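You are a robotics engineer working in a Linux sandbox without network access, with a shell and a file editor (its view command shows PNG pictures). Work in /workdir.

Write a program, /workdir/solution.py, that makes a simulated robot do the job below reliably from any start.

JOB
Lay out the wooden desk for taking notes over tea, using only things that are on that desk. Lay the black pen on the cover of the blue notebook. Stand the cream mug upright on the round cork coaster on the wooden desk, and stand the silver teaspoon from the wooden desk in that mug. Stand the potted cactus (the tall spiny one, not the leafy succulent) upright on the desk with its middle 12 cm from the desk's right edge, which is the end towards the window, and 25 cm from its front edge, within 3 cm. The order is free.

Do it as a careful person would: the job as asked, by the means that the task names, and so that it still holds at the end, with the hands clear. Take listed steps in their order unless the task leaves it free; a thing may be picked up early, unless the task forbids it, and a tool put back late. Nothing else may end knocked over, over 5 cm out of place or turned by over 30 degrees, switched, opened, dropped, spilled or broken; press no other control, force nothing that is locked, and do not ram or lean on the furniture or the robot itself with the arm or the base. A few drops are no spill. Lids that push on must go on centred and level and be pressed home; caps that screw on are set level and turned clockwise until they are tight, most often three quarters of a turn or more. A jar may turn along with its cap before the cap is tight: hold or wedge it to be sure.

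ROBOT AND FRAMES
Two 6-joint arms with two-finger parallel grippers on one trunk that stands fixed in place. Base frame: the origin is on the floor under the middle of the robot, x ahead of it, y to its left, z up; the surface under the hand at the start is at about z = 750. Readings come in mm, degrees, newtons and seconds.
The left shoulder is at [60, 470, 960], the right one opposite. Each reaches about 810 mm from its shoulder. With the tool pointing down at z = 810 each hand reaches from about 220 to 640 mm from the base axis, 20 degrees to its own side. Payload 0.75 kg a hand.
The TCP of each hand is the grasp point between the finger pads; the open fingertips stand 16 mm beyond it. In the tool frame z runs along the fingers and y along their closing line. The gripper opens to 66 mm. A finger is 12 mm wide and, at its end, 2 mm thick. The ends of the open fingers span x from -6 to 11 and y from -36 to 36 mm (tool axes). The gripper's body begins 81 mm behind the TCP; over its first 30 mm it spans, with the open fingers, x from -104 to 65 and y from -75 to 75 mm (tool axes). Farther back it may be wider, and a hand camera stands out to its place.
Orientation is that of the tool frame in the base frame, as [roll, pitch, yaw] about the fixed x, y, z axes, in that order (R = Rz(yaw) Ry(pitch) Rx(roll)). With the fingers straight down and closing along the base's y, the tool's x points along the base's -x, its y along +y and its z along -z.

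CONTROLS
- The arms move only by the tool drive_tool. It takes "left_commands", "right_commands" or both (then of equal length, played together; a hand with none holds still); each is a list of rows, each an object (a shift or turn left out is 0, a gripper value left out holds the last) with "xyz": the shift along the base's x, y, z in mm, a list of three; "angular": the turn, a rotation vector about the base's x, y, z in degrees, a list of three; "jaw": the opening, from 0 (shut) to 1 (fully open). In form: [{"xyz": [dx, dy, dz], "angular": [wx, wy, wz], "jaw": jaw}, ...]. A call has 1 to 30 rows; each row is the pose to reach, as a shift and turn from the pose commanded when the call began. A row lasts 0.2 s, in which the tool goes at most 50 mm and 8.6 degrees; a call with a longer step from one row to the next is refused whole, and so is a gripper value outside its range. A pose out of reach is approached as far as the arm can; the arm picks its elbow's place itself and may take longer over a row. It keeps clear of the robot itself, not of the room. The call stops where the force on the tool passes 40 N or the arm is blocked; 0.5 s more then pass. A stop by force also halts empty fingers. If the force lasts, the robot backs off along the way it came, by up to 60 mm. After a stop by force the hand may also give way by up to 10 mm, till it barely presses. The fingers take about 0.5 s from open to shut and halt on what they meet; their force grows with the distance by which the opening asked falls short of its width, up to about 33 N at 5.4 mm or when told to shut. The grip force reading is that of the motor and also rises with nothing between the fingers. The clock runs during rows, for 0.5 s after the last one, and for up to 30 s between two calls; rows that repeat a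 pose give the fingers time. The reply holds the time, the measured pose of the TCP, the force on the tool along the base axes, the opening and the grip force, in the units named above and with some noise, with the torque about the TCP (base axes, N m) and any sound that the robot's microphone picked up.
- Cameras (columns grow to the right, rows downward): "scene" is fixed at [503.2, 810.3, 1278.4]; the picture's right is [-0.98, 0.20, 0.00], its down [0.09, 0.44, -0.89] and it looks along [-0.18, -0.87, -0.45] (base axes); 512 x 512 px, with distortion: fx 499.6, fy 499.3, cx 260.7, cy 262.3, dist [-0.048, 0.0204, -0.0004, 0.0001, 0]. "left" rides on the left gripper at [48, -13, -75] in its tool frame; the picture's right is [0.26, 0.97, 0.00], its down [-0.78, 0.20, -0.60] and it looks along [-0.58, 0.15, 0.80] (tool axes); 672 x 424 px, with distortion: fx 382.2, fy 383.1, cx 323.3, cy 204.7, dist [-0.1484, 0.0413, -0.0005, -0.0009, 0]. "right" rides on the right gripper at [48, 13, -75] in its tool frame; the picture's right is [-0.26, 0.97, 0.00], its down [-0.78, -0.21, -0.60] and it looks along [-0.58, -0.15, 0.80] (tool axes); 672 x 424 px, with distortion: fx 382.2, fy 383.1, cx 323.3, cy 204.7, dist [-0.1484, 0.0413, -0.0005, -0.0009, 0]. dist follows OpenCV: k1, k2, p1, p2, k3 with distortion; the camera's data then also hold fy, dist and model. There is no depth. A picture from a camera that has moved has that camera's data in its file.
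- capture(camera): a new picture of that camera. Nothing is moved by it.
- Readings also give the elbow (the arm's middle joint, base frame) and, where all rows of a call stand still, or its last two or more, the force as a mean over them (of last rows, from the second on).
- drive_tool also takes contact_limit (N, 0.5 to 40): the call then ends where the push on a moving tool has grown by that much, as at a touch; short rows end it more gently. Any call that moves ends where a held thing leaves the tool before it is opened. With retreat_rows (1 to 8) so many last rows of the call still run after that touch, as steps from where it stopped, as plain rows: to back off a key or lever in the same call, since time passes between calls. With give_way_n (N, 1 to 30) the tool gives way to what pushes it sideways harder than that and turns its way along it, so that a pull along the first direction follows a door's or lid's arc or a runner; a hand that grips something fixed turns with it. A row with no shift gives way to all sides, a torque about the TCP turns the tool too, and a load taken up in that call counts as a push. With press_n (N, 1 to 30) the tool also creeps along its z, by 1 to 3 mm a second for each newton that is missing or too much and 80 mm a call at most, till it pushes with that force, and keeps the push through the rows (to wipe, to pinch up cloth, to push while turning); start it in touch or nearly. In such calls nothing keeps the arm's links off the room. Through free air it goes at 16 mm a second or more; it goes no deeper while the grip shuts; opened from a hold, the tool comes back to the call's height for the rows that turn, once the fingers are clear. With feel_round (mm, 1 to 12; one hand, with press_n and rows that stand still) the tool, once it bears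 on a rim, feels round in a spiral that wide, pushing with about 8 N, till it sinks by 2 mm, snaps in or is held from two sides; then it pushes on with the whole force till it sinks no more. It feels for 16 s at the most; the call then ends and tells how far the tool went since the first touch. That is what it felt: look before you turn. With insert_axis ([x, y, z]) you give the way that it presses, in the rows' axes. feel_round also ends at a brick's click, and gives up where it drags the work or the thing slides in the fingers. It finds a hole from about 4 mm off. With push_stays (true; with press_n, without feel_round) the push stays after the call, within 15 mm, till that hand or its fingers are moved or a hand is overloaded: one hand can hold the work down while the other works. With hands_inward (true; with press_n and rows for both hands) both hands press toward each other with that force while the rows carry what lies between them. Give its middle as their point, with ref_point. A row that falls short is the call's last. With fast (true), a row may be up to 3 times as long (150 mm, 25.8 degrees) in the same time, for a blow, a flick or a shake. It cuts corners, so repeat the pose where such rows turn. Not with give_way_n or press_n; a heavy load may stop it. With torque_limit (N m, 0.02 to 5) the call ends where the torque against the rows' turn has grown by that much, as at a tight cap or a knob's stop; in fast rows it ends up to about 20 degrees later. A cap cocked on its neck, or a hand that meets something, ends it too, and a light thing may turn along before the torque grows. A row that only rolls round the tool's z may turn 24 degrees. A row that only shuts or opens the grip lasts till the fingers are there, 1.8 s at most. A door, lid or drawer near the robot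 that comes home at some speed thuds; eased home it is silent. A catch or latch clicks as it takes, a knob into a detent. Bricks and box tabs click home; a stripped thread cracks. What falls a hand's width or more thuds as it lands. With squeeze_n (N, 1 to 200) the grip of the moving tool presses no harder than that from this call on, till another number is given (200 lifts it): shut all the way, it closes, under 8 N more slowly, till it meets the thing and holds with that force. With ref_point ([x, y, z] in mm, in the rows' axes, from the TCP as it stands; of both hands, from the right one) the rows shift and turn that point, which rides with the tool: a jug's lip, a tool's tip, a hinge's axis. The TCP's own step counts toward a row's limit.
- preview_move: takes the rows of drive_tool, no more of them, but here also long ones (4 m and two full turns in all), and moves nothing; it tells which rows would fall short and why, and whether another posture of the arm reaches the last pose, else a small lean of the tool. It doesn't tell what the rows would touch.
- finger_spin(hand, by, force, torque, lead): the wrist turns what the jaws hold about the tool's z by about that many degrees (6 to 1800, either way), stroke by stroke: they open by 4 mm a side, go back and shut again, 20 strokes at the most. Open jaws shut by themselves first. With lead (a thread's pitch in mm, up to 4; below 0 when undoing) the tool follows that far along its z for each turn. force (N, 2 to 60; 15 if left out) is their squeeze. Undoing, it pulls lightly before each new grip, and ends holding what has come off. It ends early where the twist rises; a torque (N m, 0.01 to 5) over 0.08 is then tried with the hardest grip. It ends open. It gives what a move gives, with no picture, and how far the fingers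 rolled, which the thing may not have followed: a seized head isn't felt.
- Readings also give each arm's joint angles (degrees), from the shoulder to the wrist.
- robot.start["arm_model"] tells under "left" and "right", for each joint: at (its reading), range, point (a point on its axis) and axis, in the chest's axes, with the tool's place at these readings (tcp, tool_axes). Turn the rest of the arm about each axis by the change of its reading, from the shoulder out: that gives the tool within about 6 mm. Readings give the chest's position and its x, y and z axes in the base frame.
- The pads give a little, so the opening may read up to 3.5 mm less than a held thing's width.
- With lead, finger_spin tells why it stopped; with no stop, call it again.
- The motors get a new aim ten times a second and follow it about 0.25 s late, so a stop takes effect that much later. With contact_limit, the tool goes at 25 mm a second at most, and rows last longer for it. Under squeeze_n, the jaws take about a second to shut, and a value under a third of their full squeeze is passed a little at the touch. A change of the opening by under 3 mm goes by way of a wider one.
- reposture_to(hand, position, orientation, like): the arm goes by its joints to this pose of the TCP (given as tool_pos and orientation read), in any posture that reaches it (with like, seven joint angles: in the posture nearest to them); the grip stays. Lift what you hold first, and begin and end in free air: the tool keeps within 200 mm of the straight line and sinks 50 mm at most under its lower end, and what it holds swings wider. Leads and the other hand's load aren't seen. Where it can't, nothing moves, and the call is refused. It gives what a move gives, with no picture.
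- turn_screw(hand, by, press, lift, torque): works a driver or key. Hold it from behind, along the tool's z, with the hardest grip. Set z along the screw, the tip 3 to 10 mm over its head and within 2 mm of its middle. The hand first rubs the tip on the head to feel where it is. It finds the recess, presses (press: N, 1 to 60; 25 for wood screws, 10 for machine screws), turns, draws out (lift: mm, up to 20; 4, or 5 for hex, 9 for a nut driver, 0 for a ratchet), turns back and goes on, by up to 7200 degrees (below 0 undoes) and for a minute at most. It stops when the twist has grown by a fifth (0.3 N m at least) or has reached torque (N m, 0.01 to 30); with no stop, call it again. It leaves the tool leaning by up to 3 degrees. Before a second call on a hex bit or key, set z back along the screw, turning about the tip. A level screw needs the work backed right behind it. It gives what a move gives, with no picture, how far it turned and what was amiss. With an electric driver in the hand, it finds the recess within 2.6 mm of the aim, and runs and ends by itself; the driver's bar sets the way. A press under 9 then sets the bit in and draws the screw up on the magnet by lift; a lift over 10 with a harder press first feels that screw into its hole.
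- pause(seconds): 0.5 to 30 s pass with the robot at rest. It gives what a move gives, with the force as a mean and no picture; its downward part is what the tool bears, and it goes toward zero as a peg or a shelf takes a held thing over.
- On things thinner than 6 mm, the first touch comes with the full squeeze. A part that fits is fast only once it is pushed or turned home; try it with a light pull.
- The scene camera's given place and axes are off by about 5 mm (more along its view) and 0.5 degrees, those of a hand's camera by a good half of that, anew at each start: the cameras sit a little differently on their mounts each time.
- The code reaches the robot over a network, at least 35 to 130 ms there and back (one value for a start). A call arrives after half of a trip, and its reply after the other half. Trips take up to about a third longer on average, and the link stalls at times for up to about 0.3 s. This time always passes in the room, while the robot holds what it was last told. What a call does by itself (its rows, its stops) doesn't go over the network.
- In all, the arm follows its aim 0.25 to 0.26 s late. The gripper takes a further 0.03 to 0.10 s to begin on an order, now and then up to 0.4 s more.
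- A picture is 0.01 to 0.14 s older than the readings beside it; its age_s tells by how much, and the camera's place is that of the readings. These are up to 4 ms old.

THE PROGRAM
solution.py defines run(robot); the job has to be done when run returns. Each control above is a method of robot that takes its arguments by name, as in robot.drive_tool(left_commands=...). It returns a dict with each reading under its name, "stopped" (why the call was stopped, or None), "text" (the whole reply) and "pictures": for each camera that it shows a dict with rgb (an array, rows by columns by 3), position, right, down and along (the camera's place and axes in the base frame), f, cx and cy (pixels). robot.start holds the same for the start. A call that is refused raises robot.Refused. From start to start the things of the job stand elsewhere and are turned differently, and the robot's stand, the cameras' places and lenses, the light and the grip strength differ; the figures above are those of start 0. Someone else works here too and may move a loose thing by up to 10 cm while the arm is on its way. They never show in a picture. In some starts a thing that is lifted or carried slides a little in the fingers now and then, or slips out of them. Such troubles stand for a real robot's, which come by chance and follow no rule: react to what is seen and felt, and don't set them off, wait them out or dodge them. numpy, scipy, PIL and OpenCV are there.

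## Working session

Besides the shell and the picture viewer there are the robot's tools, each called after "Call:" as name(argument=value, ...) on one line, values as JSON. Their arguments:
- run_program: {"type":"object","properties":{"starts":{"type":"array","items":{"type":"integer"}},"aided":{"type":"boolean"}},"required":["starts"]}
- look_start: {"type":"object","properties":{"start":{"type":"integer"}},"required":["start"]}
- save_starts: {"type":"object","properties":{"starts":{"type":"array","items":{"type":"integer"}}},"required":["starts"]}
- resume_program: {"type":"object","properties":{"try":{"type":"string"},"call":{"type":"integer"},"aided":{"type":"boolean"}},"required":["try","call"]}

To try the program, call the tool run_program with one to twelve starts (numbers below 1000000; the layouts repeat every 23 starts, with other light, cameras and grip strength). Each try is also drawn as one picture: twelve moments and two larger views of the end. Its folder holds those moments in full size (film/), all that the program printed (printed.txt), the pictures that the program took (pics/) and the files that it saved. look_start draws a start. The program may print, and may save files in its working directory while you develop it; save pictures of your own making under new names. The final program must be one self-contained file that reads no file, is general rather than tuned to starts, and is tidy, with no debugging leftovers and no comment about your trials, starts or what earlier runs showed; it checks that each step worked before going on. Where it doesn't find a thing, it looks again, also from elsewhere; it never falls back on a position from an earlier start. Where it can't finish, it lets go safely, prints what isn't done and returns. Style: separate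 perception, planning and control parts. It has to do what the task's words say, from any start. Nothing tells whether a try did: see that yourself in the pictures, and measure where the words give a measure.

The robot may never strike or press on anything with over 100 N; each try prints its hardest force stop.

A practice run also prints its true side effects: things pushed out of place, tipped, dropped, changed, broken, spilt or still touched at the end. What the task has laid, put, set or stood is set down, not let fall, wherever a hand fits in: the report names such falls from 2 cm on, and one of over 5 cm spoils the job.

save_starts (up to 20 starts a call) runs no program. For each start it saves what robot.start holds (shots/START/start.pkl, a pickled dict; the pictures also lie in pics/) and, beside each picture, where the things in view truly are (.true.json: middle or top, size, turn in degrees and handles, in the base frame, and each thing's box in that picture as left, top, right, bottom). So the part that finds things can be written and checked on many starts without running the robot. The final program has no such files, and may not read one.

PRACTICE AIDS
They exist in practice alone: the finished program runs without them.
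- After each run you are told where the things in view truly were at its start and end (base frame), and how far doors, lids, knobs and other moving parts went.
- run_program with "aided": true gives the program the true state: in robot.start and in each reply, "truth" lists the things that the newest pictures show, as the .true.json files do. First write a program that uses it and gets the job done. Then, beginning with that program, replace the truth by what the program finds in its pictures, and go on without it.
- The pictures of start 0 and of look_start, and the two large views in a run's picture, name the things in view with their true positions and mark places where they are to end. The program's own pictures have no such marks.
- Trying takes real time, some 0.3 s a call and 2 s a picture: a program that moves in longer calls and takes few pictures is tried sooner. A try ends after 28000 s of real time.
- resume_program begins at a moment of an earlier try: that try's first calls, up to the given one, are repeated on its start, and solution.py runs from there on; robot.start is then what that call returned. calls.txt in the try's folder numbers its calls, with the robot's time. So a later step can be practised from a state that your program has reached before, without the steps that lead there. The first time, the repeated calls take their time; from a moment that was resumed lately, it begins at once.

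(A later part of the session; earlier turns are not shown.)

View /workdir/view/q.png

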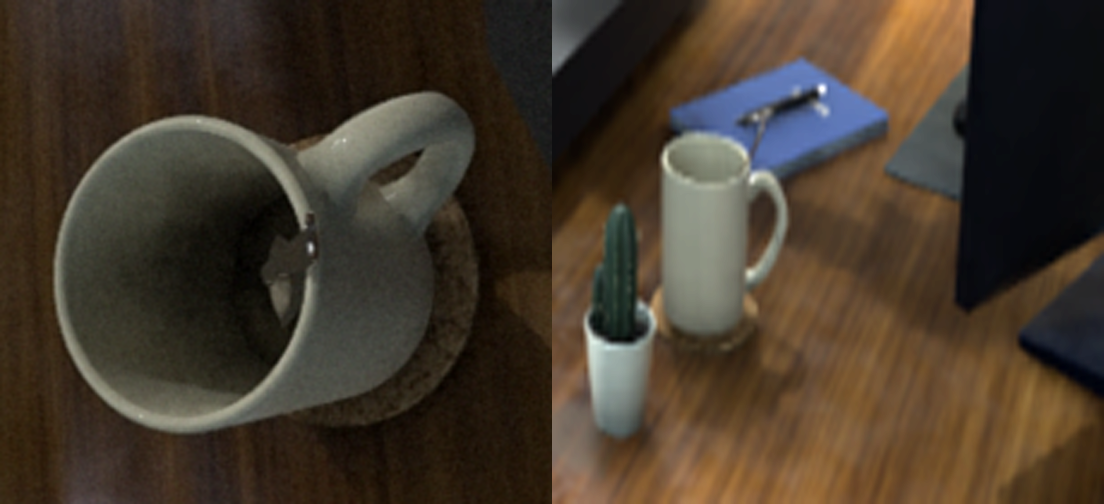

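Call:
run_program(starts=[7006,8007,9008,10009,11010,12011])

```text
start 7006: the program ran to its end; ended at 325 s after 160 calls; force stops 0; side effects: none; picture: runs/028_start7006/film.png
truly, at the start (base frame, mm): potted cactus middle [710.0, -340.0, 811.0], turned -81.0 degrees; desk window end top [320.0, -180.0, 750.0], turned -90.0 degrees; pen middle [408.0, -9.0, 755.0], turned 177.0 degrees; notebook middle [340.0, 149.0, 756.0], turned -146.0 degrees; mug middle [603.0, -70.0, 797.0], turned -41.0 degrees; coaster top [328.0, -111.0, 756.0], turned -78.0 degrees; teaspoon middle [281.0, -310.0, 757.0], turned -175.0 degrees; coaster middle [328.0, -111.0, 753.0], turned -78.0 degrees
truly, at the end (base frame, mm): potted cactus middle [423.0, -261.0, 811.0], turned -8.0 degrees; desk window end top [320.0, -180.0, 750.0], turned -90.0 degrees; pen middle [340.0, 144.0, 768.0], turned -56.0 degrees; notebook middle [340.0, 149.0, 756.0], turned -146.0 degrees; mug middle [334.0, -93.0, 803.0], turned 67.0 degrees; coaster top [328.0, -111.0, 756.0], turned -78.0 degrees; teaspoon middle [320.0, -95.0, 823.0], turned -58.0 degrees; mouse battery cover middle [618.0, 298.0, 778.0], turned -102.0 degrees
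truly, parts that move: main mouse button slides from 0 (shut) to 1 (open) mm: -0 at the start, -0 to -0 on the way, -0 at the end; scroll wheel turns from 0 (shut) to 360 (open) degrees: -0 at the start, -0 to -0 on the way, -0 at the end; menu mouse button slides from 0 (shut) to 1 (open) mm: -0 at the start, -0 to -0 on the way, -0 at the end; touchpad slides from 0 (shut) to 1 (open) mm: -0 at the start, -0 to -0 on the way, -0 at the end; night mode button slides from 0 (shut) to 1 (open) mm: -0 at the start, -0 to -0 on the way, -0 at the end; monitor power button slides from 0 (shut) to 1 (open) mm: -0 at the start, -0 to -0 on the way, -0 at the end; monitor screen turns from 0 (shut) to 20 (open) degrees: -0.1 at the start, -0.1 to -0.1 on the way, -0.1 at the end; monitor neck turns from 0 (shut) to -30 (open) degrees: 0 at the start, 0 to 0 on the way, 0 at the end

start 8007: the program ran to its end; ended at 325 s after 163 calls; force stops 0; side effects: none; picture: runs/028_start8007/film.png
truly, at the start (base frame, mm): potted cactus middle [677.0, -183.0, 811.0], turned -178.0 degrees; desk window end top [370.0, -130.0, 750.0], turned -90.0 degrees; pen middle [302.0, -33.0, 755.0], turned -37.0 degrees; notebook middle [367.0, 252.0, 756.0], turned -38.0 degrees; mug middle [624.0, 73.0, 797.0], turned -113.0 degrees; coaster top [490.0, -70.0, 756.0], turned -90.0 degrees; teaspoon middle [401.0, -266.0, 757.0], turned -85.0 degrees; coaster middle [490.0, -70.0, 753.0], turned -90.0 degrees; night mode button middle [725.0, -89.0, 888.0], slid to -0.0 (shut 0.0, open 1.0)
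truly, at the end (base frame, mm): potted cactus middle [470.0, -208.0, 811.0], turned -166.0 degrees; desk window end top [370.0, -130.0, 750.0], turned -90.0 degrees; pen middle [373.0, 253.0, 768.0], turned 51.0 degrees; notebook middle [367.0, 252.0, 756.0], turned -38.0 degrees; mug middle [480.0, -81.0, 803.0], turned -143.0 degrees; coaster top [490.0, -71.0, 756.0], turned -90.0 degrees; teaspoon middle [495.0, -50.0, 825.0], turned -93.0 degrees
truly, parts that move: night mode button slides from 0 (shut) to 1 (open) mm: -0 at the start, -0 to -0 on the way, -0 at the end; main mouse button slides from 0 (shut) to 1 (open) mm: -0 at the start, -0 to -0 on the way, -0 at the end; menu mouse button slides from 0 (shut) to 1 (open) mm: -0 at the start, -0 to -0 on the way, -0 at the end; scroll wheel turns from 0 (shut) to 360 (open) degrees: -0 at the start, -0 to -0 on the way, -0 at the end; monitor power button slides from 0 (shut) to 1 (open) mm: -0 at the start, -0 to -0 on the way, -0 at the end; monitor screen turns from 0 (shut) to 20 (open) degrees: -0.1 at the start, -0.1 to -0.1 on the way, -0.1 at the end; monitor neck turns from 0 (shut) to -30 (open) degrees: 0 at the start, 0 to 0 on the way, 0 at the end

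start 9008: the program ran to its end; ended at 355 s after 179 calls; force stops 0; side effects: none; picture: runs/028_start9008/film.png
truly, at the start (base frame, mm): potted cactus middle [755.0, -292.0, 811.0], turned -59.0 degrees; desk window end top [370.0, -130.0, 750.0], turned -90.0 degrees; pen middle [328.0, -49.0, 755.0], turned -13.0 degrees; notebook middle [331.0, 240.0, 756.0], turned 156.0 degrees; mug middle [616.0, 39.0, 797.0], turned -67.0 degrees; coaster top [490.0, -70.0, 756.0], turned -90.0 degrees; teaspoon middle [286.0, -105.0, 757.0], turned -3.0 degrees; coaster middle [490.0, -70.0, 753.0], turned -90.0 degrees
truly, at the end (base frame, mm): potted cactus middle [471.0, -212.0, 811.0], turned 0.0 degrees; desk window end top [370.0, -130.0, 750.0], turned -90.0 degrees; pen middle [330.0, 239.0, 769.0], turned 66.0 degrees; notebook middle [330.0, 240.0, 756.0], turned 156.0 degrees; mug middle [494.0, -87.0, 803.0], turned -66.0 degrees; coaster top [490.0, -70.0, 756.0], turned -90.0 degrees; teaspoon middle [493.0, -55.0, 824.0], turned -108.0 degrees
truly, parts that move: main mouse button slides from 0 (shut) to 1 (open) mm: -0 at the start, -0 to -0 on the way, -0 at the end; menu mouse button slides from 0 (shut) to 1 (open) mm: -0 at the start, -0 to -0 on the way, -0 at the end; scroll wheel turns from 0 (shut) to 360 (open) degrees: -0 at the start, -0 to -0 on the way, -0 at the end; night mode button slides from 0 (shut) to 1 (open) mm: -0 at the start, -0 to -0 on the way, -0 at the end; monitor power button slides from 0 (shut) to 1 (open) mm: -0 at the start, -0 to -0 on the way, -0 at the end; monitor screen turns from 0 (shut) to 20 (open) degrees: -0.1 at the start, -0.1 to -0.1 on the way, -0.1 at the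 end; monitor neck turns from 0 (shut) to -30 (open) degrees: 0 at the start, 0 to 0 on the way, 0 at the end
pen: it is not where it was

start 10009: the program ran to its end; ended at 349 s after 175 calls; force stops 0; side effects: none; picture: runs/028_start10009/film.png
truly, at the start (base frame, mm): potted cactus middle [572.0, -268.0, 811.0], turned -82.0 degrees; desk window end top [320.0, -130.0, 750.0], turned -90.0 degrees; pen middle [304.0, 8.0, 755.0], turned 179.0 degrees; notebook middle [416.0, 270.0, 756.0], turned -22.0 degrees; mug middle [565.0, -20.0, 797.0], turned -147.0 degrees; coaster top [320.0, -62.0, 756.0], turned -179.0 degrees; teaspoon middle [312.0, -279.0, 757.0], turned 99.0 degrees; coaster middle [320.0, -62.0, 753.0], turned -179.0 degrees
truly, at the end (base frame, mm): potted cactus middle [425.0, -212.0, 811.0], turned -67.0 degrees; desk window end top [320.0, -130.0, 750.0], turned -90.0 degrees; pen middle [417.0, 253.0, 768.0], turned -113.0 degrees; notebook middle [416.0, 270.0, 756.0], turned -22.0 degrees; mug middle [306.0, -80.0, 803.0], turned -133.0 degrees; coaster top [320.0, -62.0, 756.0], turned -179.0 degrees; teaspoon middle [314.0, -48.0, 825.0], turned -83.0 degrees; mouse battery cover middle [618.0, 348.0, 778.0], turned -102.0 degrees
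truly, parts that move: main mouse button slides from 0 (shut) to 1 (open) mm: -0 at the start, -0 to -0 on the way, -0 at the end; scroll wheel turns from 0 (shut) to 360 (open) degrees: -0 at the start, -0 to -0 on the way, -0 at the end; menu mouse button slides from 0 (shut) to 1 (open) mm: -0 at the start, -0 to -0 on the way, -0 at the end; left arrow key slides from 0 (shut) to 1 (open) mm: -0 at the start, -0 to -0 on the way, -0 at the end; second control key slides from 0 (shut) to 1 (open) mm: -0 at the start, -0 to -0 on the way, -0 at the end; slash key slides from 0 (shut) to 1 (open) mm: -0 at the start, -0 to -0 on the way, -0 at the end; monitor power button slides from 0 (shut) to 1 (open) mm: -0 at the start, -0 to -0 on the way, -0 at the end; night mode button slides from 0 (shut) to 1 (open) mm: -0 at the start, -0 to -0 on the way, -0 at the end
pen: it is not where it was

start 11010: the program ran to its end; ended at 317 s after 156 calls; force stops 0; side effects: none; picture: runs/028_start11010/film.png
truly, at the start (base frame, mm): potted cactus middle [541.0, -275.0, 811.0], turned 76.0 degrees; desk window end top [320.0, -180.0, 750.0], turned -90.0 degrees; pen middle [320.0, -121.0, 755.0], turned 132.0 degrees; notebook middle [294.0, 212.0, 756.0], turned -12.0 degrees; mug middle [579.0, -22.0, 797.0], turned 73.0 degrees; coaster top [440.0, -120.0, 756.0], turned -90.0 degrees; teaspoon middle [305.0, -264.0, 757.0], turned -143.0 degrees; coaster middle [440.0, -120.0, 753.0], turned -90.0 degrees; night mode button middle [675.0, -139.0, 888.0], slid to -0.0 (shut 0.0, open 1.0); monitor power button middle [675.0, -139.0, 865.0], slid to -0.0 (shut 0.0, open 1.0)
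truly, at the end (base frame, mm): potted cactus middle [424.0, -264.0, 811.0], turned 106.0 degrees; desk window end top [320.0, -180.0, 750.0], turned -90.0 degrees; pen middle [296.0, 207.0, 768.0], turned -102.0 degrees; notebook middle [294.0, 212.0, 756.0], turned -12.0 degrees; mug middle [432.0, -106.0, 803.0], turned 122.0 degrees; coaster top [440.0, -120.0, 756.0], turned -90.0 degrees; teaspoon middle [440.0, -106.0, 823.0], turned -77.0 degrees; mouse battery cover middle [618.0, 298.0, 778.0], turned -102.0 degrees
truly, parts that move: night mode button slides from 0 (shut) to 1 (open) mm: -0 at the start, -0 to -0 on the way, -0 at the end; monitor power button slides from 0 (shut) to 1 (open) mm: -0 at the start, -0 to -0 on the way, -0 at the end; main mouse button slides from 0 (shut) to 1 (open) mm: -0 at the start, -0 to -0 on the way, -0 at the end; scroll wheel turns from 0 (shut) to 360 (open) degrees: -0 at the start, -0 to -0 on the way, -0 at the end; menu mouse button slides from 0 (shut) to 1 (open) mm: -0 at the start, -0 to -0 on the way, -0 at the end; right arrow key slides from 0 (shut) to 1 (open) mm: -0 at the start, -0 to -0 on the way, -0 at the end; end key slides from 0 (shut) to 1 (open) mm: -0 at the start, -0 to -0 on the way, -0 at the end; down arrow key slides from 0 (shut) to 1 (open) mm: -0 at the start, -0 to -0 on the way, -0 at the end

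start 12011: the program ran to its end; ended at 328 s after 166 calls; force stops 0; side effects: none; picture: runs/028_start12011/film.png
truly, at the start (base frame, mm): potted cactus middle [557.0, -303.0, 811.0], turned 94.0 degrees; desk window end top [320.0, -180.0, 750.0], turned -90.0 degrees; pen middle [238.0, -31.0, 755.0], turned -154.0 degrees; notebook middle [422.0, 166.0, 756.0], turned 93.0 degrees; mug middle [600.0, 44.0, 797.0], turned -77.0 degrees; coaster top [393.0, -153.0, 756.0], turned -174.0 degrees; teaspoon middle [267.0, -157.0, 757.0], turned 75.0 degrees; coaster middle [393.0, -153.0, 753.0], turned -174.0 degrees; mouse battery cover middle [618.0, 298.0, 778.0], turned -102.0 degrees; night mode button middle [675.0, -139.0, 888.0], slid to -0.0 (shut 0.0, open 1.0); computer mouse middle [641.0, 293.0, 764.0], turned -102.0 degrees; menu mouse button middle [667.0, 272.0, 777.0], slid to -0.0 (shut 0.0, open 1.0); monitor power button middle [675.0, -139.0, 865.0], slid to -0.0 (shut 0.0, open 1.0)
truly, at the end (base frame, mm): potted cactus middle [423.0, -262.0, 811.0], turned 124.0 degrees; desk window end top [320.0, -180.0, 750.0], turned -90.0 degrees; pen middle [405.0, 171.0, 768.0], turned 180.0 degrees; notebook middle [422.0, 166.0, 756.0], turned 93.0 degrees; mug middle [387.0, -175.0, 803.0], turned -119.0 degrees; coaster top [393.0, -153.0, 756.0], turned -174.0 degrees; teaspoon middle [414.0, -161.0, 825.0], turned 160.0 degrees; coaster middle [393.0, -153.0, 753.0], turned -174.0 degrees; mouse battery cover middle [618.0, 298.0, 778.0], turned -102.0 degrees
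truly, parts that move: night mode button slides from 0 (shut) to 1 (open) mm: -0 at the start, -0 to -0 on the way, -0 at the end; menu mouse button slides from 0 (shut) to 1 (open) mm: -0 at the start, -0 to -0 on the way, -0 at the end; monitor power button slides from 0 (shut) to 1 (open) mm: -0 at the start, -0 to -0 on the way, -0 at the end; main mouse button slides from 0 (shut) to 1 (open) mm: -0 at the start, -0 to -0 on the way, -0 at the end; scroll wheel turns from 0 (shut) to 360 (open) degrees: -0 at the start, -0 to -0 on the way, -0 at the end; down arrow key slides from 0 (shut) to 1 (open) mm: -0 at the start, -0 to -0 on the way, -0 at the end; left arrow key slides from 0 (shut) to 1 (open) mm: -0 at the start, -0 to -0 on the way, -0 at the end; monitor screen turns from 0 (shut) to 20 (open) degrees: -0.1 at the start, -0.1 to -0.1 on the way, -0.1 at the end
```

Call:
run_program(starts=[13012,14013,15014,16015,17016,18017])

```text
start 13012: the program ran to its end; ended at 322 s after 165 calls; force stops 0; side effects: none; picture: runs/029_start13012/film.png
truly, at the start (base frame, mm): potted cactus middle [611.0, -307.0, 811.0], turned -60.0 degrees; desk window end top [370.0, -180.0, 750.0], turned -90.0 degrees; pen middle [260.0, -57.0, 755.0], turned -87.0 degrees; notebook middle [397.0, 215.0, 756.0], turned 87.0 degrees; mug middle [558.0, 27.0, 797.0], turned -44.0 degrees; coaster top [397.0, -113.0, 756.0], turned 177.0 degrees; teaspoon middle [287.0, -299.0, 757.0], turned -74.0 degrees; coaster middle [397.0, -113.0, 753.0], turned 177.0 degrees; night mode button middle [725.0, -139.0, 888.0], slid to -0.0 (shut 0.0, open 1.0); monitor power button middle [725.0, -139.0, 865.0], slid to -0.0 (shut 0.0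, open 1.0)
truly, at the end (base frame, mm): potted cactus middle [467.0, -263.0, 811.0], turned -13.0 degrees; desk window end top [370.0, -180.0, 750.0], turned -90.0 degrees; pen middle [399.0, 219.0, 768.0], turned -1.0 degrees; notebook middle [397.0, 215.0, 756.0], turned 87.0 degrees; mug middle [409.0, -131.0, 803.0], turned -60.0 degrees; coaster top [397.0, -113.0, 756.0], turned 177.0 degrees; teaspoon middle [398.0, -99.0, 824.0], turned -79.0 degrees
truly, parts that move: night mode button slides from 0 (shut) to 1 (open) mm: -0 at the start, -0 to -0 on the way, -0 at the end; monitor power button slides from 0 (shut) to 1 (open) mm: -0 at the start, -0 to -0 on the way, -0 at the end; main mouse button slides from 0 (shut) to 1 (open) mm: -0 at the start, -0 to -0 on the way, -0 at the end; scroll wheel turns from 0 (shut) to 360 (open) degrees: -0 at the start, -0 to -0 on the way, -0 at the end; menu mouse button slides from 0 (shut) to 1 (open) mm: -0 at the start, -0 to -0 on the way, -0 at the end; right arrow key slides from 0 (shut) to 1 (open) mm: -0 at the start, -0 to -0 on the way, -0 at the end; down arrow key slides from 0 (shut) to 1 (open) mm: -0 at the start, -0 to -0 on the way, -0 at the end; monitor screen turns from 0 (shut) to 20 (open) degrees: -0.1 at the start, -0.1 to -0.1 on the way, -0.1 at the end

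start 14013: the program ran to its end; ended at 376 s after 181 calls; force stops 0; side effects: none; picture: runs/029_start14013/film.png
truly, at the start (base frame, mm): potted cactus middle [626.0, -146.0, 811.0], turned -85.0 degrees; desk window end top [320.0, -30.0, 750.0], turned -90.0 degrees; pen middle [280.0, 9.0, 755.0], turned -76.0 degrees; notebook middle [390.0, 282.0, 756.0], turned -97.0 degrees; mug middle [598.0, 105.0, 797.0], turned -155.0 degrees; coaster top [440.0, 30.0, 756.0], turned -90.0 degrees; teaspoon middle [227.0, -36.0, 757.0], turned -88.0 degrees; coaster middle [440.0, 30.0, 753.0], turned -90.0 degrees; night mode button middle [675.0, 11.0, 888.0], slid to -0.0 (shut 0.0, open 1.0)
truly, at the end (base frame, mm): potted cactus middle [422.0, -113.0, 811.0], turned -46.0 degrees; desk window end top [320.0, -30.0, 750.0], turned -90.0 degrees; pen middle [391.0, 278.0, 768.0], turned -7.0 degrees; notebook middle [390.0, 282.0, 756.0], turned -97.0 degrees; mug middle [427.0, 18.0, 803.0], turned -147.0 degrees; coaster top [440.0, 30.0, 756.0], turned -90.0 degrees; teaspoon middle [459.0, 25.0, 825.0], turned -177.0 degrees; mouse battery cover middle [618.0, 448.0, 778.0], turned -102.0 degrees; computer mouse middle [641.0, 443.0, 764.0], turned -102.0 degrees
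truly, parts that move: night mode button slides from 0 (shut) to 1 (open) mm: -0 at the start, -0 to -0 on the way, -0 at the end; menu mouse button slides from 0 (shut) to 1 (open) mm: -0 at the start, -0 to -0 on the way, -0 at the end; scroll wheel turns from 0 (shut) to 360 (open) degrees: -0 at the start, -0 to -0 on the way, -0 at the end; main mouse button slides from 0 (shut) to 1 (open) mm: -0 at the start, -0 to -0 on the way, -0 at the end; monitor screen turns from 0 (shut) to 20 (open) degrees: -0.1 at the start, -0.1 to -0.1 on the way, -0.1 at the end; monitor power button slides from 0 (shut) to 1 (open) mm: -0 at the start, -0 to -0 on the way, -0 at the end; monitor neck turns from 0 (shut) to -30 (open) degrees: 0 at the start, 0 to 0 on the way, 0 at the end

start 15014: the program ran to its end; ended at 326 s after 162 calls; force stops 0; side effects: none; picture: runs/029_start15014/film.png
truly, at the start (base frame, mm): potted cactus middle [580.0, -164.0, 811.0], turned 78.0 degrees; desk window end top [370.0, -80.0, 750.0], turned -90.0 degrees; pen middle [274.0, 93.0, 755.0], turned 10.0 degrees; notebook middle [427.0, 276.0, 756.0], turned -3.0 degrees; mug middle [668.0, 137.0, 797.0], turned -162.0 degrees; coaster top [379.0, -4.0, 756.0], turned -4.0 degrees; teaspoon middle [350.0, -157.0, 757.0], turned -137.0 degrees; coaster middle [379.0, -4.0, 753.0], turned -4.0 degrees; night mode button middle [725.0, -39.0, 888.0], slid to -0.0 (shut 0.0, open 1.0); monitor power button middle [725.0, -39.0, 865.0], slid to -0.0 (shut 0.0, open 1.0)
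truly, at the end (base frame, mm): potted cactus middle [473.0, -163.0, 811.0], turned 112.0 degrees; desk window end top [370.0, -80.0, 750.0], turned -90.0 degrees; pen middle [435.0, 259.0, 768.0], turned 88.0 degrees; notebook middle [427.0, 276.0, 756.0], turned -3.0 degrees; mug middle [366.0, 4.0, 803.0], turned 144.0 degrees; coaster top [379.0, -4.0, 756.0], turned -4.0 degrees; teaspoon middle [373.0, 10.0, 825.0], turned -58.0 degrees
truly, parts that move: night mode button slides from 0 (shut) to 1 (open) mm: -0 at the start, -0 to -0 on the way, -0 at the end; monitor power button slides from 0 (shut) to 1 (open) mm: -0 at the start, -0 to -0 on the way, -0 at the end; menu mouse button slides from 0 (shut) to 1 (open) mm: -0 at the start, -0 to -0 on the way, -0 at the end; main mouse button slides from 0 (shut) to 1 (open) mm: -0 at the start, -0 to -0 on the way, -0 at the end; scroll wheel turns from 0 (shut) to 360 (open) degrees: -0 at the start, -0 to -0 on the way, -0 at the end; monitor screen turns from 0 (shut) to 20 (open) degrees: -0.1 at the start, -0.1 to -0.1 on the way, -0.1 at the end; monitor neck turns from 0 (shut) to -30 (open) degrees: 0 at the start, 0 to 0 on the way, 0 at the end

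start 16015: the program ran to its end; ended at 400 s after 199 calls; force stops 0; side effects: none; picture: runs/029_start16015/film.png
truly, at the start (base frame, mm): potted cactus middle [500.0, -242.0, 811.0], turned -136.0 degrees; desk window end top [270.0, -180.0, 750.0], turned -90.0 degrees; pen middle [234.0, -23.0, 755.0], turned 133.0 degrees; notebook middle [316.0, 207.0, 756.0], turned -93.0 degrees; mug middle [562.0, -121.0, 797.0], turned 39.0 degrees; coaster top [390.0, -120.0, 756.0], turned -90.0 degrees; teaspoon middle [218.0, -235.0, 757.0], turned 48.0 degrees; coaster middle [390.0, -120.0, 753.0], turned -90.0 degrees; night mode button middle [625.0, -139.0, 888.0], slid to -0.0 (shut 0.0, open 1.0); monitor power button middle [625.0, -139.0, 865.0], slid to -0.0 (shut 0.0, open 1.0)
truly, at the end (base frame, mm): potted cactus middle [368.0, -264.0, 811.0], turned -105.0 degrees; desk window end top [270.0, -180.0, 750.0], turned -90.0 degrees; pen middle [317.0, 207.0, 768.0], turned 163.0 degrees; notebook middle [316.0, 207.0, 756.0], turned -93.0 degrees; mug middle [384.0, -103.0, 803.0], turned 111.0 degrees; coaster top [390.0, -120.0, 756.0], turned -90.0 degrees; teaspoon middle [388.0, -104.0, 825.0], turned -91.0 degrees; mouse battery cover middle [568.0, 298.0, 778.0], turned -102.0 degrees; computer mouse middle [591.0, 293.0, 764.0], turned -102.0 degrees; mouse mat middle [601.0, 301.0, 751.0], turned -99.0 degrees
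truly, parts that move: night mode button slides from 0 (shut) to 1 (open) mm: -0 at the start, -0 to -0 on the way, -0 at the end; monitor power button slides from 0 (shut) to 1 (open) mm: -0 at the start, -0 to -0 on the way, -0 at the end; second shift key slides from 0 (shut) to 1 (open) mm: -0 at the start, -0 to -0 on the way, -0 at the end; enter key slides from 0 (shut) to 1 (open) mm: -0 at the start, -0 to -0 on the way, -0 at the end; slash key slides from 0 (shut) to 1 (open) mm: -0 at the start, -0 to -0 on the way, -0 at the end; backslash key slides from 0 (shut) to 1 (open) mm: -0 at the start, -0 to -0 on the way, -0 at the end; apostrophe key slides from 0 (shut) to 1 (open) mm: -0 at the start, -0 to -0 on the way, -0 at the end; full stop key slides from 0 (shut) to 1 (open) mm: -0 at the start, -0 to -0 on the way, -0 at the end

start 17016: the program ran to its end; ended at 397 s after 189 calls; force stops 0; side effects: none; picture: runs/029_start17016/film.png
truly, at the start (base frame, mm): potted cactus middle [642.0, -142.0, 811.0], turned -9.0 degrees; desk window end top [270.0, -80.0, 750.0], turned -90.0 degrees; pen middle [247.0, 28.0, 755.0], turned -99.0 degrees; notebook middle [356.0, 329.0, 756.0], turned -86.0 degrees; mug middle [511.0, 81.0, 797.0], turned 113.0 degrees; coaster top [376.0, 29.0, 756.0], turned 93.0 degrees; teaspoon middle [229.0, -131.0, 757.0], turned 27.0 degrees; coaster middle [376.0, 29.0, 753.0], turned 93.0 degrees; monitor screen middle [763.0, 169.0, 970.0], turned to -0.1 degrees (shut 0.0, open 20.0); teaspoon middle [680.0, -850.0, 817.0], turned -82.0 degrees
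truly, at the end (base frame, mm): potted cactus middle [368.0, -161.0, 811.0], turned 49.0 degrees; desk window end top [270.0, -80.0, 750.0], turned -90.0 degrees; pen middle [356.0, 331.0, 767.0], turned -175.0 degrees; notebook middle [356.0, 328.0, 756.0], turned -86.0 degrees; mug middle [375.0, 44.0, 803.0], turned 98.0 degrees; coaster top [376.0, 29.0, 756.0], turned 93.0 degrees; teaspoon middle [396.0, 25.0, 825.0], turned -178.0 degrees; mouse battery cover middle [568.0, 398.0, 778.0], turned -102.0 degrees; computer mouse middle [591.0, 393.0, 764.0], turned -102.0 degrees; menu mouse button middle [617.0, 372.0, 777.0], slid to -0.0 (shut 0.0, open 1.0); mouse mat middle [601.0, 401.0, 751.0], turned -99.0 degrees
truly, parts that move: monitor screen turns from 0 (shut) to 20 (open) degrees: -0.1 at the start, -0.1 to -0.1 on the way, -0.1 at the end; main mouse button slides from 0 (shut) to 1 (open) mm: -0 at the start, -0 to -0 on the way, -0 at the end; menu mouse button slides from 0 (shut) to 1 (open) mm: -0 at the start, -0 to -0 on the way, -0 at the end; scroll wheel turns from 0 (shut) to 360 (open) degrees: -0 at the start, -0 to -0 on the way, -0 at the end; right arrow key slides from 0 (shut) to 1 (open) mm: -0 at the start, -0 to -0 on the way, -0 at the end; end key slides from 0 (shut) to 1 (open) mm: -0 at the start, -0 to -0 on the way, -0 at the end; up arrow key slides from 0 (shut) to 1 (open) mm: -0 at the start, -0 to -0 on the way, -0 at the end; touchpad slides from 0 (shut) to 1 (open) mm: -0 at the start, -0 to -0 on the way, -0 at the end

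start 18017: the program ran to its end; ended at 302 s after 158 calls; force stops 0; side effects: none; picture: runs/029_start18017/film.png
truly, at the start (base frame, mm): potted cactus middle [711.0, -217.0, 811.0], turned -56.0 degrees; desk window end top [370.0, -80.0, 750.0], turned -90.0 degrees; pen middle [346.0, 107.0, 755.0], turned -3.0 degrees; notebook middle [342.0, 255.0, 756.0], turned 113.0 degrees; mug middle [639.0, 167.0, 797.0], turned 177.0 degrees; coaster top [490.0, -20.0, 756.0], turned -90.0 degrees; teaspoon middle [361.0, -20.0, 757.0], turned -57.0 degrees; coaster middle [490.0, -20.0, 753.0], turned -90.0 degrees; mouse battery cover middle [668.0, 398.0, 778.0], turned -102.0 degrees
truly, at the end (base frame, mm): potted cactus middle [468.0, -170.0, 811.0], turned -71.0 degrees; desk window end top [370.0, -80.0, 750.0], turned -90.0 degrees; pen middle [343.0, 258.0, 768.0], turned 21.0 degrees; notebook middle [342.0, 255.0, 756.0], turned 113.0 degrees; mug middle [476.0, -15.0, 803.0], turned 158.0 degrees; coaster top [490.0, -20.0, 756.0], turned -90.0 degrees; teaspoon middle [512.0, -28.0, 826.0], turned 154.0 degrees
truly, parts that move: menu mouse button slides from 0 (shut) to 1 (open) mm: -0 at the start, -0 to -0 on the way, -0 at the end; main mouse button slides from 0 (shut) to 1 (open) mm: -0 at the start, -0 to -0 on the way, -0 at the end; scroll wheel turns from 0 (shut) to 360 (open) degrees: -0 at the start, -0 to -0 on the way, -0 at the end; night mode button slides from 0 (shut) to 1 (open) mm: -0 at the start, -0 to -0 on the way, -0 at the end; monitor power button slides from 0 (shut) to 1 (open) mm: -0 at the start, -0 to -0 on the way, -0 at the end; monitor screen turns from 0 (shut) to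 20 (open) degrees: -0.1 at the start, -0.1 to -0.1 on the way, -0.1 at the end; monitor neck turns from 0 (shut) to -30 (open) degrees: 0 at the start, 0 to 0 on the way, 0 at the end
```

Call:
run_program(starts=[19018,20019,21020,22021,23022,777777])

```text
start 19018: the program ran to its end; ended at 405 s after 205 calls; force stops 0; side effects: none; picture: runs/030_start19018/film.png
truly, at the start (base frame, mm): potted cactus middle [597.0, -306.0, 811.0], turned -44.0 degrees; desk window end top [320.0, -180.0, 750.0], turned -90.0 degrees; pen middle [264.0, -60.0, 755.0], turned -163.0 degrees; notebook middle [338.0, 207.0, 756.0], turned 168.0 degrees; mug middle [590.0, -112.0, 797.0], turned 68.0 degrees; coaster top [440.0, -120.0, 756.0], turned -90.0 degrees; teaspoon middle [246.0, -179.0, 757.0], turned -23.0 degrees; coaster middle [440.0, -120.0, 753.0], turned -90.0 degrees
truly, at the end (base frame, mm): potted cactus middle [421.0, -263.0, 811.0], turned 1.0 degrees; desk window end top [320.0, -180.0, 750.0], turned -90.0 degrees; pen middle [336.0, 209.0, 768.0], turned -103.0 degrees; notebook middle [338.0, 207.0, 756.0], turned 168.0 degrees; mug middle [458.0, -109.0, 803.0], turned 16.0 degrees; coaster top [441.0, -119.0, 756.0], turned -90.0 degrees; teaspoon middle [436.0, -96.0, 825.0], turned -77.0 degrees; mouse battery cover middle [618.0, 298.0, 778.0], turned -102.0 degrees
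truly, parts that move: main mouse button slides from 0 (shut) to 1 (open) mm: -0 at the start, -0 to -0 on the way, -0 at the end; menu mouse button slides from 0 (shut) to 1 (open) mm: -0 at the start, -0 to -0 on the way, -0 at the end; scroll wheel turns from 0 (shut) to 360 (open) degrees: -0 at the start, -0 to -0 on the way, -0 at the end; right arrow key slides from 0 (shut) to 1 (open) mm: -0 at the start, -0 to -0 on the way, -0 at the end; down arrow key slides from 0 (shut) to 1 (open) mm: -0 at the start, -0 to -0 on the way, -0 at the end; up arrow key slides from 0 (shut) to 1 (open) mm: -0 at the start, -0 to -0 on the way, -0 at the end; monitor power button slides from 0 (shut) to 1 (open) mm: -0 at the start, -0 to -0 on the way, -0 at the end; night mode button slides from 0 (shut) to 1 (open) mm: -0 at the start, -0 to -0 on the way, -0 at the end

start 20019: the program ran to its end; ended at 322 s after 158 calls; force stops 0; side effects: none; picture: runs/030_start20019/film.png
truly, at the start (base frame, mm): potted cactus middle [544.0, -506.0, 811.0], turned 72.0 degrees; desk window end top [276.0, -247.0, 750.0], turned -135.0 degrees; pen middle [351.0, -88.0, 755.0], turned -175.0 degrees; notebook middle [525.0, -37.0, 756.0], turned -134.0 degrees; mug middle [640.0, -259.0, 797.0], turned -77.0 degrees; coaster top [458.0, -236.0, 756.0], turned -44.0 degrees; teaspoon middle [290.0, -226.0, 757.0], turned 76.0 degrees; night mode button middle [556.0, -469.0, 888.0], slid to -0.0 (shut 0.0, open 1.0); monitor power button middle [556.0, -469.0, 865.0], slid to -0.0 (shut 0.0, open 1.0); coaster middle [458.0, -236.0, 753.0], turned -44.0 degrees
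truly, at the end (base frame, mm): potted cactus middle [286.0, -381.0, 811.0], turned 131.0 degrees; desk window end top [276.0, -247.0, 750.0], turned -135.0 degrees; pen middle [499.0, -55.0, 768.0], turned 135.0 degrees; notebook middle [525.0, -37.0, 756.0], turned -134.0 degrees; mug middle [448.0, -246.0, 803.0], turned -141.0 degrees; coaster top [458.0, -236.0, 756.0], turned -44.0 degrees; teaspoon middle [479.0, -242.0, 825.0], turned 152.0 degrees; night mode button middle [556.0, -469.0, 888.0], slid to -0.0 (shut 0.0, open 1.0); monitor power button middle [556.0, -469.0, 865.0], slid to -0.0 (shut 0.0, open 1.0); coaster middle [458.0, -236.0, 753.0], turned -44.0 degrees
truly, parts that move: night mode button slides from 0 (shut) to 1 (open) mm: -0 at the start, -0 to -0 on the way, -0 at the end; monitor power button slides from 0 (shut) to 1 (open) mm: -0 at the start, -0 to -0 on the way, -0 at the end; monitor screen turns from 0 (shut) to 20 (open) degrees: -0.1 at the start, -0.1 to -0.1 on the way, -0.1 at the end; monitor neck turns from 0 (shut) to -30 (open) degrees: 0 at the start, 0 to 0 on the way, 0 at the end; menu mouse button slides from 0 (shut) to 1 (open) mm: -0 at the start, -0 to -0 on the way, -0 at the end; scroll wheel turns from 0 (shut) to 360 (open) degrees: -0 at the start, -0 to -0 on the way, -0 at the end; main mouse button slides from 0 (shut) to 1 (open) mm: -0 at the start, -0 to -0 on the way, -0 at the end

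start 21020: the program ran to its end; ended at 313 s after 157 calls; force stops 0; side effects: none; picture: runs/030_start21020/film.png
truly, at the start (base frame, mm): potted cactus middle [700.0, -312.0, 811.0], turned 6.0 degrees; desk window end top [370.0, -180.0, 750.0], turned -90.0 degrees; pen middle [303.0, -44.0, 755.0], turned 104.0 degrees; notebook middle [438.0, 225.0, 756.0], turned -2.0 degrees; mug middle [625.0, 60.0, 797.0], turned -55.0 degrees; coaster top [464.0, -80.0, 756.0], turned 27.0 degrees; teaspoon middle [323.0, -219.0, 757.0], turned -150.0 degrees; coaster middle [464.0, -80.0, 753.0], turned 27.0 degrees
truly, at the end (base frame, mm): potted cactus middle [473.0, -261.0, 811.0], turned 66.0 degrees; desk window end top [370.0, -180.0, 750.0], turned -90.0 degrees; pen middle [454.0, 229.0, 767.0], turned 88.0 degrees; notebook middle [438.0, 225.0, 756.0], turned -2.0 degrees; mug middle [470.0, -99.0, 803.0], turned -78.0 degrees; coaster top [464.0, -81.0, 756.0], turned 27.0 degrees; teaspoon middle [480.0, -80.0, 824.0], turned -161.0 degrees
truly, parts that move: main mouse button slides from 0 (shut) to 1 (open) mm: -0 at the start, -0 to -0 on the way, -0 at the end; scroll wheel turns from 0 (shut) to 360 (open) degrees: -0 at the start, -0 to -0 on the way, -0 at the end; menu mouse button slides from 0 (shut) to 1 (open) mm: -0 at the start, -0 to -0 on the way, -0 at the end; touchpad slides from 0 (shut) to 1 (open) mm: -0 at the start, -0 to -0 on the way, -0 at the end; night mode button slides from 0 (shut) to 1 (open) mm: -0 at the start, -0 to -0 on the way, -0 at the end; monitor power button slides from 0 (shut) to 1 (open) mm: -0 at the start, -0 to -0 on the way, -0 at the end; monitor screen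 turns from 0 (shut) to 20 (open) degrees: -0.1 at the start, -0.1 to -0.1 on the way, -0.1 at the end; monitor neck turns from 0 (shut) to -30 (open) degrees: 0 at the start, 0 to 0 on the way, 0 at the end

start 22021: the program ran to its end; ended at 343 s after 162 calls; force stops 0; side effects: none; picture: runs/030_start22021/film.png
truly, at the start (base frame, mm): potted cactus middle [715.0, -299.0, 811.0], turned -162.0 degrees; desk window end top [320.0, -230.0, 750.0], turned -90.0 degrees; pen middle [301.0, -154.0, 755.0], turned -41.0 degrees; notebook middle [315.0, 91.0, 756.0], turned 172.0 degrees; mug middle [514.0, -15.0, 797.0], turned -18.0 degrees; coaster top [440.0, -170.0, 756.0], turned -90.0 degrees; teaspoon middle [292.0, -347.0, 757.0], turned -123.0 degrees; coaster middle [440.0, -170.0, 753.0], turned -90.0 degrees
truly, at the end (base frame, mm): potted cactus middle [423.0, -312.0, 811.0], turned -103.0 degrees; desk window end top [320.0, -230.0, 750.0], turned -90.0 degrees; pen middle [312.0, 91.0, 768.0], turned -100.0 degrees; notebook middle [315.0, 91.0, 756.0], turned 172.0 degrees; mug middle [450.0, -155.0, 803.0], turned 58.0 degrees; coaster top [440.0, -169.0, 756.0], turned -90.0 degrees; teaspoon middle [435.0, -156.0, 823.0], turned -82.0 degrees; coaster middle [440.0, -169.0, 753.0], turned -90.0 degrees; flask lid middle [400.0, 850.0, 922.0], turned -90.0 degrees
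truly, parts that move: night mode button slides from 0 (shut) to 1 (open) mm: -0 at the start, -0 to -0 on the way, -0 at the end; touchpad slides from 0 (shut) to 1 (open) mm: -0 at the start, -0 to -0 on the way, -0 at the end; monitor power button slides from 0 (shut) to 1 (open) mm: -0 at the start, -0 to -0 on the way, -0 at the end; second control key slides from 0 (shut) to 1 (open) mm: -0 at the start, -0 to -0 on the way, -0 at the end; second alt key slides from 0 (shut) to 1 (open) mm: -0 at the start, -0 to -0 on the way, -0 at the end; main mouse button slides from 0 (shut) to 1 (open) mm: -0 at the start, -0 to -0 on the way, -0 at the end; scroll wheel turns from 0 (shut) to 360 (open) degrees: -0 at the start, -0 to -0 on the way, -0 at the end; menu mouse button slides from 0 (shut) to 1 (open) mm: -0 at the start, -0 to -0 on the way, -0 at the end

start 23022: the program ran to its end; ended at 313 s after 155 calls; force stops 0; side effects: none; picture: runs/030_start23022/film.png
truly, at the start (base frame, mm): potted cactus middle [642.0, -244.0, 811.0], turned -100.0 degrees; desk window end top [370.0, -180.0, 750.0], turned -90.0 degrees; pen middle [326.0, -107.0, 755.0], turned -124.0 degrees; notebook middle [349.0, 212.0, 756.0], turned -34.0 degrees; mug middle [602.0, 69.0, 797.0], turned -1.0 degrees; coaster top [466.0, -31.0, 756.0], turned 109.0 degrees; teaspoon middle [307.0, -268.0, 757.0], turned 85.0 degrees; coaster middle [466.0, -31.0, 753.0], turned 109.0 degrees
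truly, at the end (base frame, mm): potted cactus middle [471.0, -267.0, 811.0], turned -54.0 degrees; desk window end top [370.0, -180.0, 750.0], turned -90.0 degrees; pen middle [348.0, 201.0, 768.0], turned -123.0 degrees; notebook middle [349.0, 212.0, 756.0], turned -34.0 degrees; mug middle [484.0, -41.0, 803.0], turned -25.0 degrees; coaster top [466.0, -31.0, 756.0], turned 109.0 degrees; teaspoon middle [484.0, -28.0, 824.0], turned -165.0 degrees
truly, parts that move: main mouse button slides from 0 (shut) to 1 (open) mm: -0 at the start, -0 to -0 on the way, -0 at the end; scroll wheel turns from 0 (shut) to 360 (open) degrees: -0 at the start, -0 to -0 on the way, -0 at the end; menu mouse button slides from 0 (shut) to 1 (open) mm: -0 at the start, -0 to -0 on the way, -0 at the end; touchpad slides from 0 (shut) to 1 (open) mm: -0 at the start, -0 to -0 on the way, -0 at the end; night mode button slides from 0 (shut) to 1 (open) mm: -0 at the start, -0 to -0 on the way, -0 at the end; monitor power button slides from 0 (shut) to 1 (open) mm: -0 at the start, -0 to -0 on the way, -0 at the end; monitor screen turns from 0 (shut) to 20 (open) degrees: -0.1 at the start, -0.1 to -0.1 on the way, -0.1 at the end; monitor neck turns from 0 (shut) to -30 (open) degrees: 0 at the start, 0 to 0 on the way, 0 at the end

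start 777777: the program ran to its end; ended at 323 s after 155 calls; force stops 0; side effects: none; picture: runs/030_start777777/film.png
truly, at the start (base frame, mm): potted cactus middle [544.0, -506.0, 811.0], turned 72.0 degrees; desk window end top [276.0, -247.0, 750.0], turned -135.0 degrees; pen middle [351.0, -88.0, 755.0], turned -175.0 degrees; notebook middle [525.0, -37.0, 756.0], turned -134.0 degrees; mug middle [640.0, -259.0, 797.0], turned -77.0 degrees; coaster top [458.0, -236.0, 756.0], turned -44.0 degrees; teaspoon middle [290.0, -226.0, 757.0], turned 76.0 degrees; night mode button middle [556.0, -469.0, 888.0], slid to -0.0 (shut 0.0, open 1.0); monitor power button middle [556.0, -469.0, 865.0], slid to -0.0 (shut 0.0, open 1.0); coaster middle [458.0, -236.0, 753.0], turned -44.0 degrees
truly, at the end (base frame, mm): potted cactus middle [285.0, -379.0, 811.0], turned 132.0 degrees; desk window end top [276.0, -247.0, 750.0], turned -135.0 degrees; pen middle [500.0, -59.0, 768.0], turned 136.0 degrees; notebook middle [525.0, -37.0, 756.0], turned -134.0 degrees; mug middle [447.0, -253.0, 803.0], turned -124.0 degrees; teaspoon middle [474.0, -246.0, 825.0], turned 152.0 degrees; night mode button middle [556.0, -469.0, 888.0], slid to -0.0 (shut 0.0, open 1.0); monitor power button middle [556.0, -469.0, 865.0], slid to -0.0 (shut 0.0, open 1.0); coaster middle [459.0, -236.0, 753.0], turned -44.0 degrees
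truly, parts that move: night mode button slides from 0 (shut) to 1 (open) mm: -0 at the start, -0 to -0 on the way, -0 at the end; monitor power button slides from 0 (shut) to 1 (open) mm: -0 at the start, -0 to -0 on the way, -0 at the end; monitor screen turns from 0 (shut) to 20 (open) degrees: -0.1 at the start, -0.1 to -0.1 on the way, -0.1 at the end; monitor neck turns from 0 (shut) to -30 (open) degrees: 0 at the start, 0 to 0 on the way, 0 at the end; menu mouse button slides from 0 (shut) to 1 (open) mm: -0 at the start, -0 to -0 on the way, -0 at the end; scroll wheel turns from 0 (shut) to 360 (open) degrees: -0 at the start, -0 to -0 on the way, -0 at the end; main mouse button slides from 0 (shut) to 1 (open) mm: -0 at the start, -0 to -0 on the way, -0 at the end
```

View /workdir/runs/030_start777777/film.png

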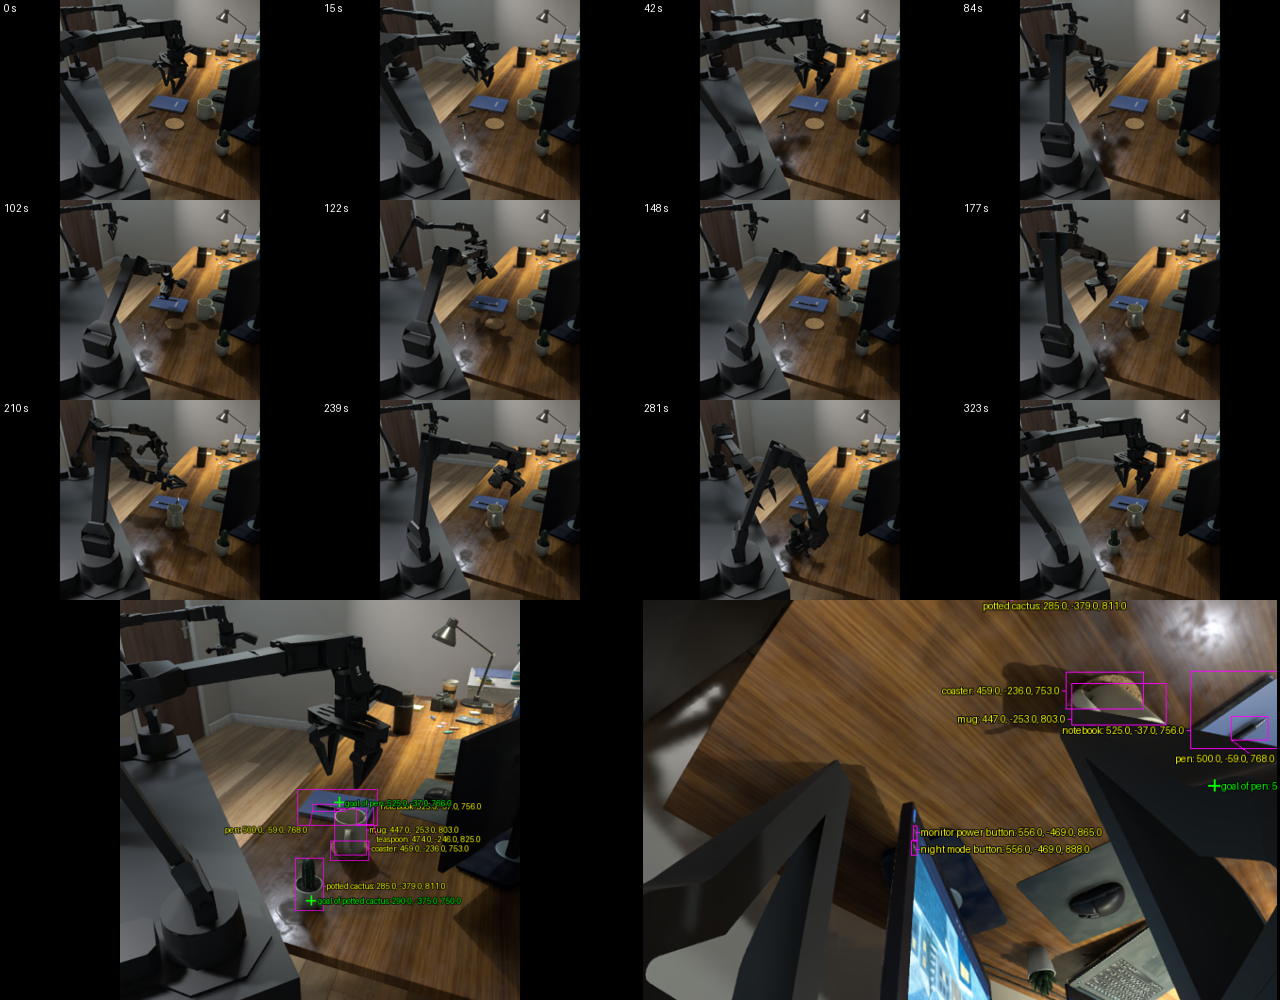

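```bash
cd /workdir && head -c 900 runs/030_start19018/calls.txt; echo; for r in runs/02[789]_* runs/030_*; do echo "$r: $(cat $r/printed.txt | tr '\n' '|')"; done; grep -il -E "thud|sound|left the|stopp" runs/02[789]_*/calls.txt runs/030_*/calls.txt; ls runs/030_start19018/pics | grep png | tr '\n' ' '
```

```text
1 6.6 s drive_tool
2 8.7 s drive_tool
3 8.8 s capture
4 8.9 s capture
5 11.5 s drive_tool
6 11.6 s capture
7 11.7 s capture
8 11.8 s capture
9 13.8 s drive_tool
10 13.9 s capture
11 14.0 s capture
12 17.3 s drive_tool
13 17.4 s capture
14 17.5 s capture
15 21.1 s drive_tool
16 21.2 s capture
17 21.3 s capture
18 24.3 s drive_tool
19 24.4 s capture
20 24.5 s capture
21 26.9 s drive_tool
22 27.0 s capture
23 27.1 s capture
24 29.8 s drive_tool
25 40.3 s drive_tool
26 40.4 s capture
27 43.0 s drive_tool
28 45.3 s drive_tool
29 45.3 s capture
30 47.6 s drive_tool
31 81.8 s drive_tool
32 81.9 s capture
33 85.3 s drive_tool
34 85.4 s capture
35 86.8 s drive_tool
36 88.8 s drive_tool
37 90.0 s drive_tool
38 91.2 s drive_tool
39 92.4 s drive_tool
40 93.6 s drive_tool
41 93.6 s capture
42 95.3 s drive_tool
43 96.3 s drive_tool
44 98.1 s drive_tool
45 99.5 s drive_tool
46 100.9 s drive_tool
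47 104
runs/027_start1000: 
runs/027_start2001: 
runs/027_start3002: 
runs/027_start4003: 
runs/027_start5004: 
runs/027_start6005: mug: things are not where they were|
runs/028_start10009: pen: it is not where it was|
runs/028_start11010: 
runs/028_start12011: 
runs/028_start7006: 
runs/028_start8007: 
runs/028_start9008: pen: it is not where it was|
runs/029_start13012: 
runs/029_start14013: 
runs/029_start15014: 
runs/029_start16015: 
runs/029_start17016: 
runs/029_start18017: 
runs/030_start19018: 
runs/030_start20019: 
runs/030_start21020: 
runs/030_start22021: 
runs/030_start23022: 
runs/030_start777777: 
000_left.png 000_right.png 000_scene.png 004_left.png 005_right.png 007_left.png 009_right.png 010_scene.png 012_left.png 013_right.png 016_left.png 017_right.png 019_left.png 020_right.png 023_left.png 024_right.png 026_left.png 027_right.png 032_left.png 035_right.png 040_left.png 042_left.png 051_left.png 060_left.png 063_right.png 074_left.png 078_right.png 081_right.png 089_right.png 097_right.png 099_left.png 104_left.png 105_right.png 107_right.png 109_left.png 114_left.png 115_right.png 121_right.png 125_right.png 127_right.png 133_right.png 142_right.png 144_left.png 146_left.png 156_right.png 160_right.png 162_right.png 166_right.png 174_right.png 177_left.png 179_left.png 190_right.png 192_right.png 197_right.png 199_right.png 206_right.png 214_right.png 216_left.png 221_left.png 222_right.png 227_right.png 229_left.png 232_right.png 234_right.png 237_right.png 
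```

```bash
cd /workdir && cat > dev/sheet.py <<'E'
import sys,glob,cv2,numpy as np,os
ims=[]
for f in sorted(glob.glob('runs/%s/pics/*.png'%sys.argv[1])):
    b=os.path.basename(f)
    if int(sys.argv[2])<=int(b[:3])<=int(sys.argv[3]):
        im=cv2.convertScaleAbs(cv2.resize(cv2.imread(f),(224,141),interpolation=cv2.INTER_AREA),alpha=1.4); cv2.putText(im,b[:-4],(3,12),0,.4,(0,255,255)); ims.append(im)
while len(ims)%7: ims.append(0*ims[0])
cv2.imwrite(sys.argv[4],np.vstack([np.hstack(ims[i:i+7]) for i in range(0,len(ims),7)]))
E
python3 dev/sheet.py 030_start19018 36 300 view/a.png; python3 dev/sheet.py 029_start16015 36 300 view/b.png; python3 dev/sheet.py 029_start17016 36 300 view/c.png; python3 dev/sheet.py 029_start14013 36 300 view/d.png
```

```text
(no output)
```

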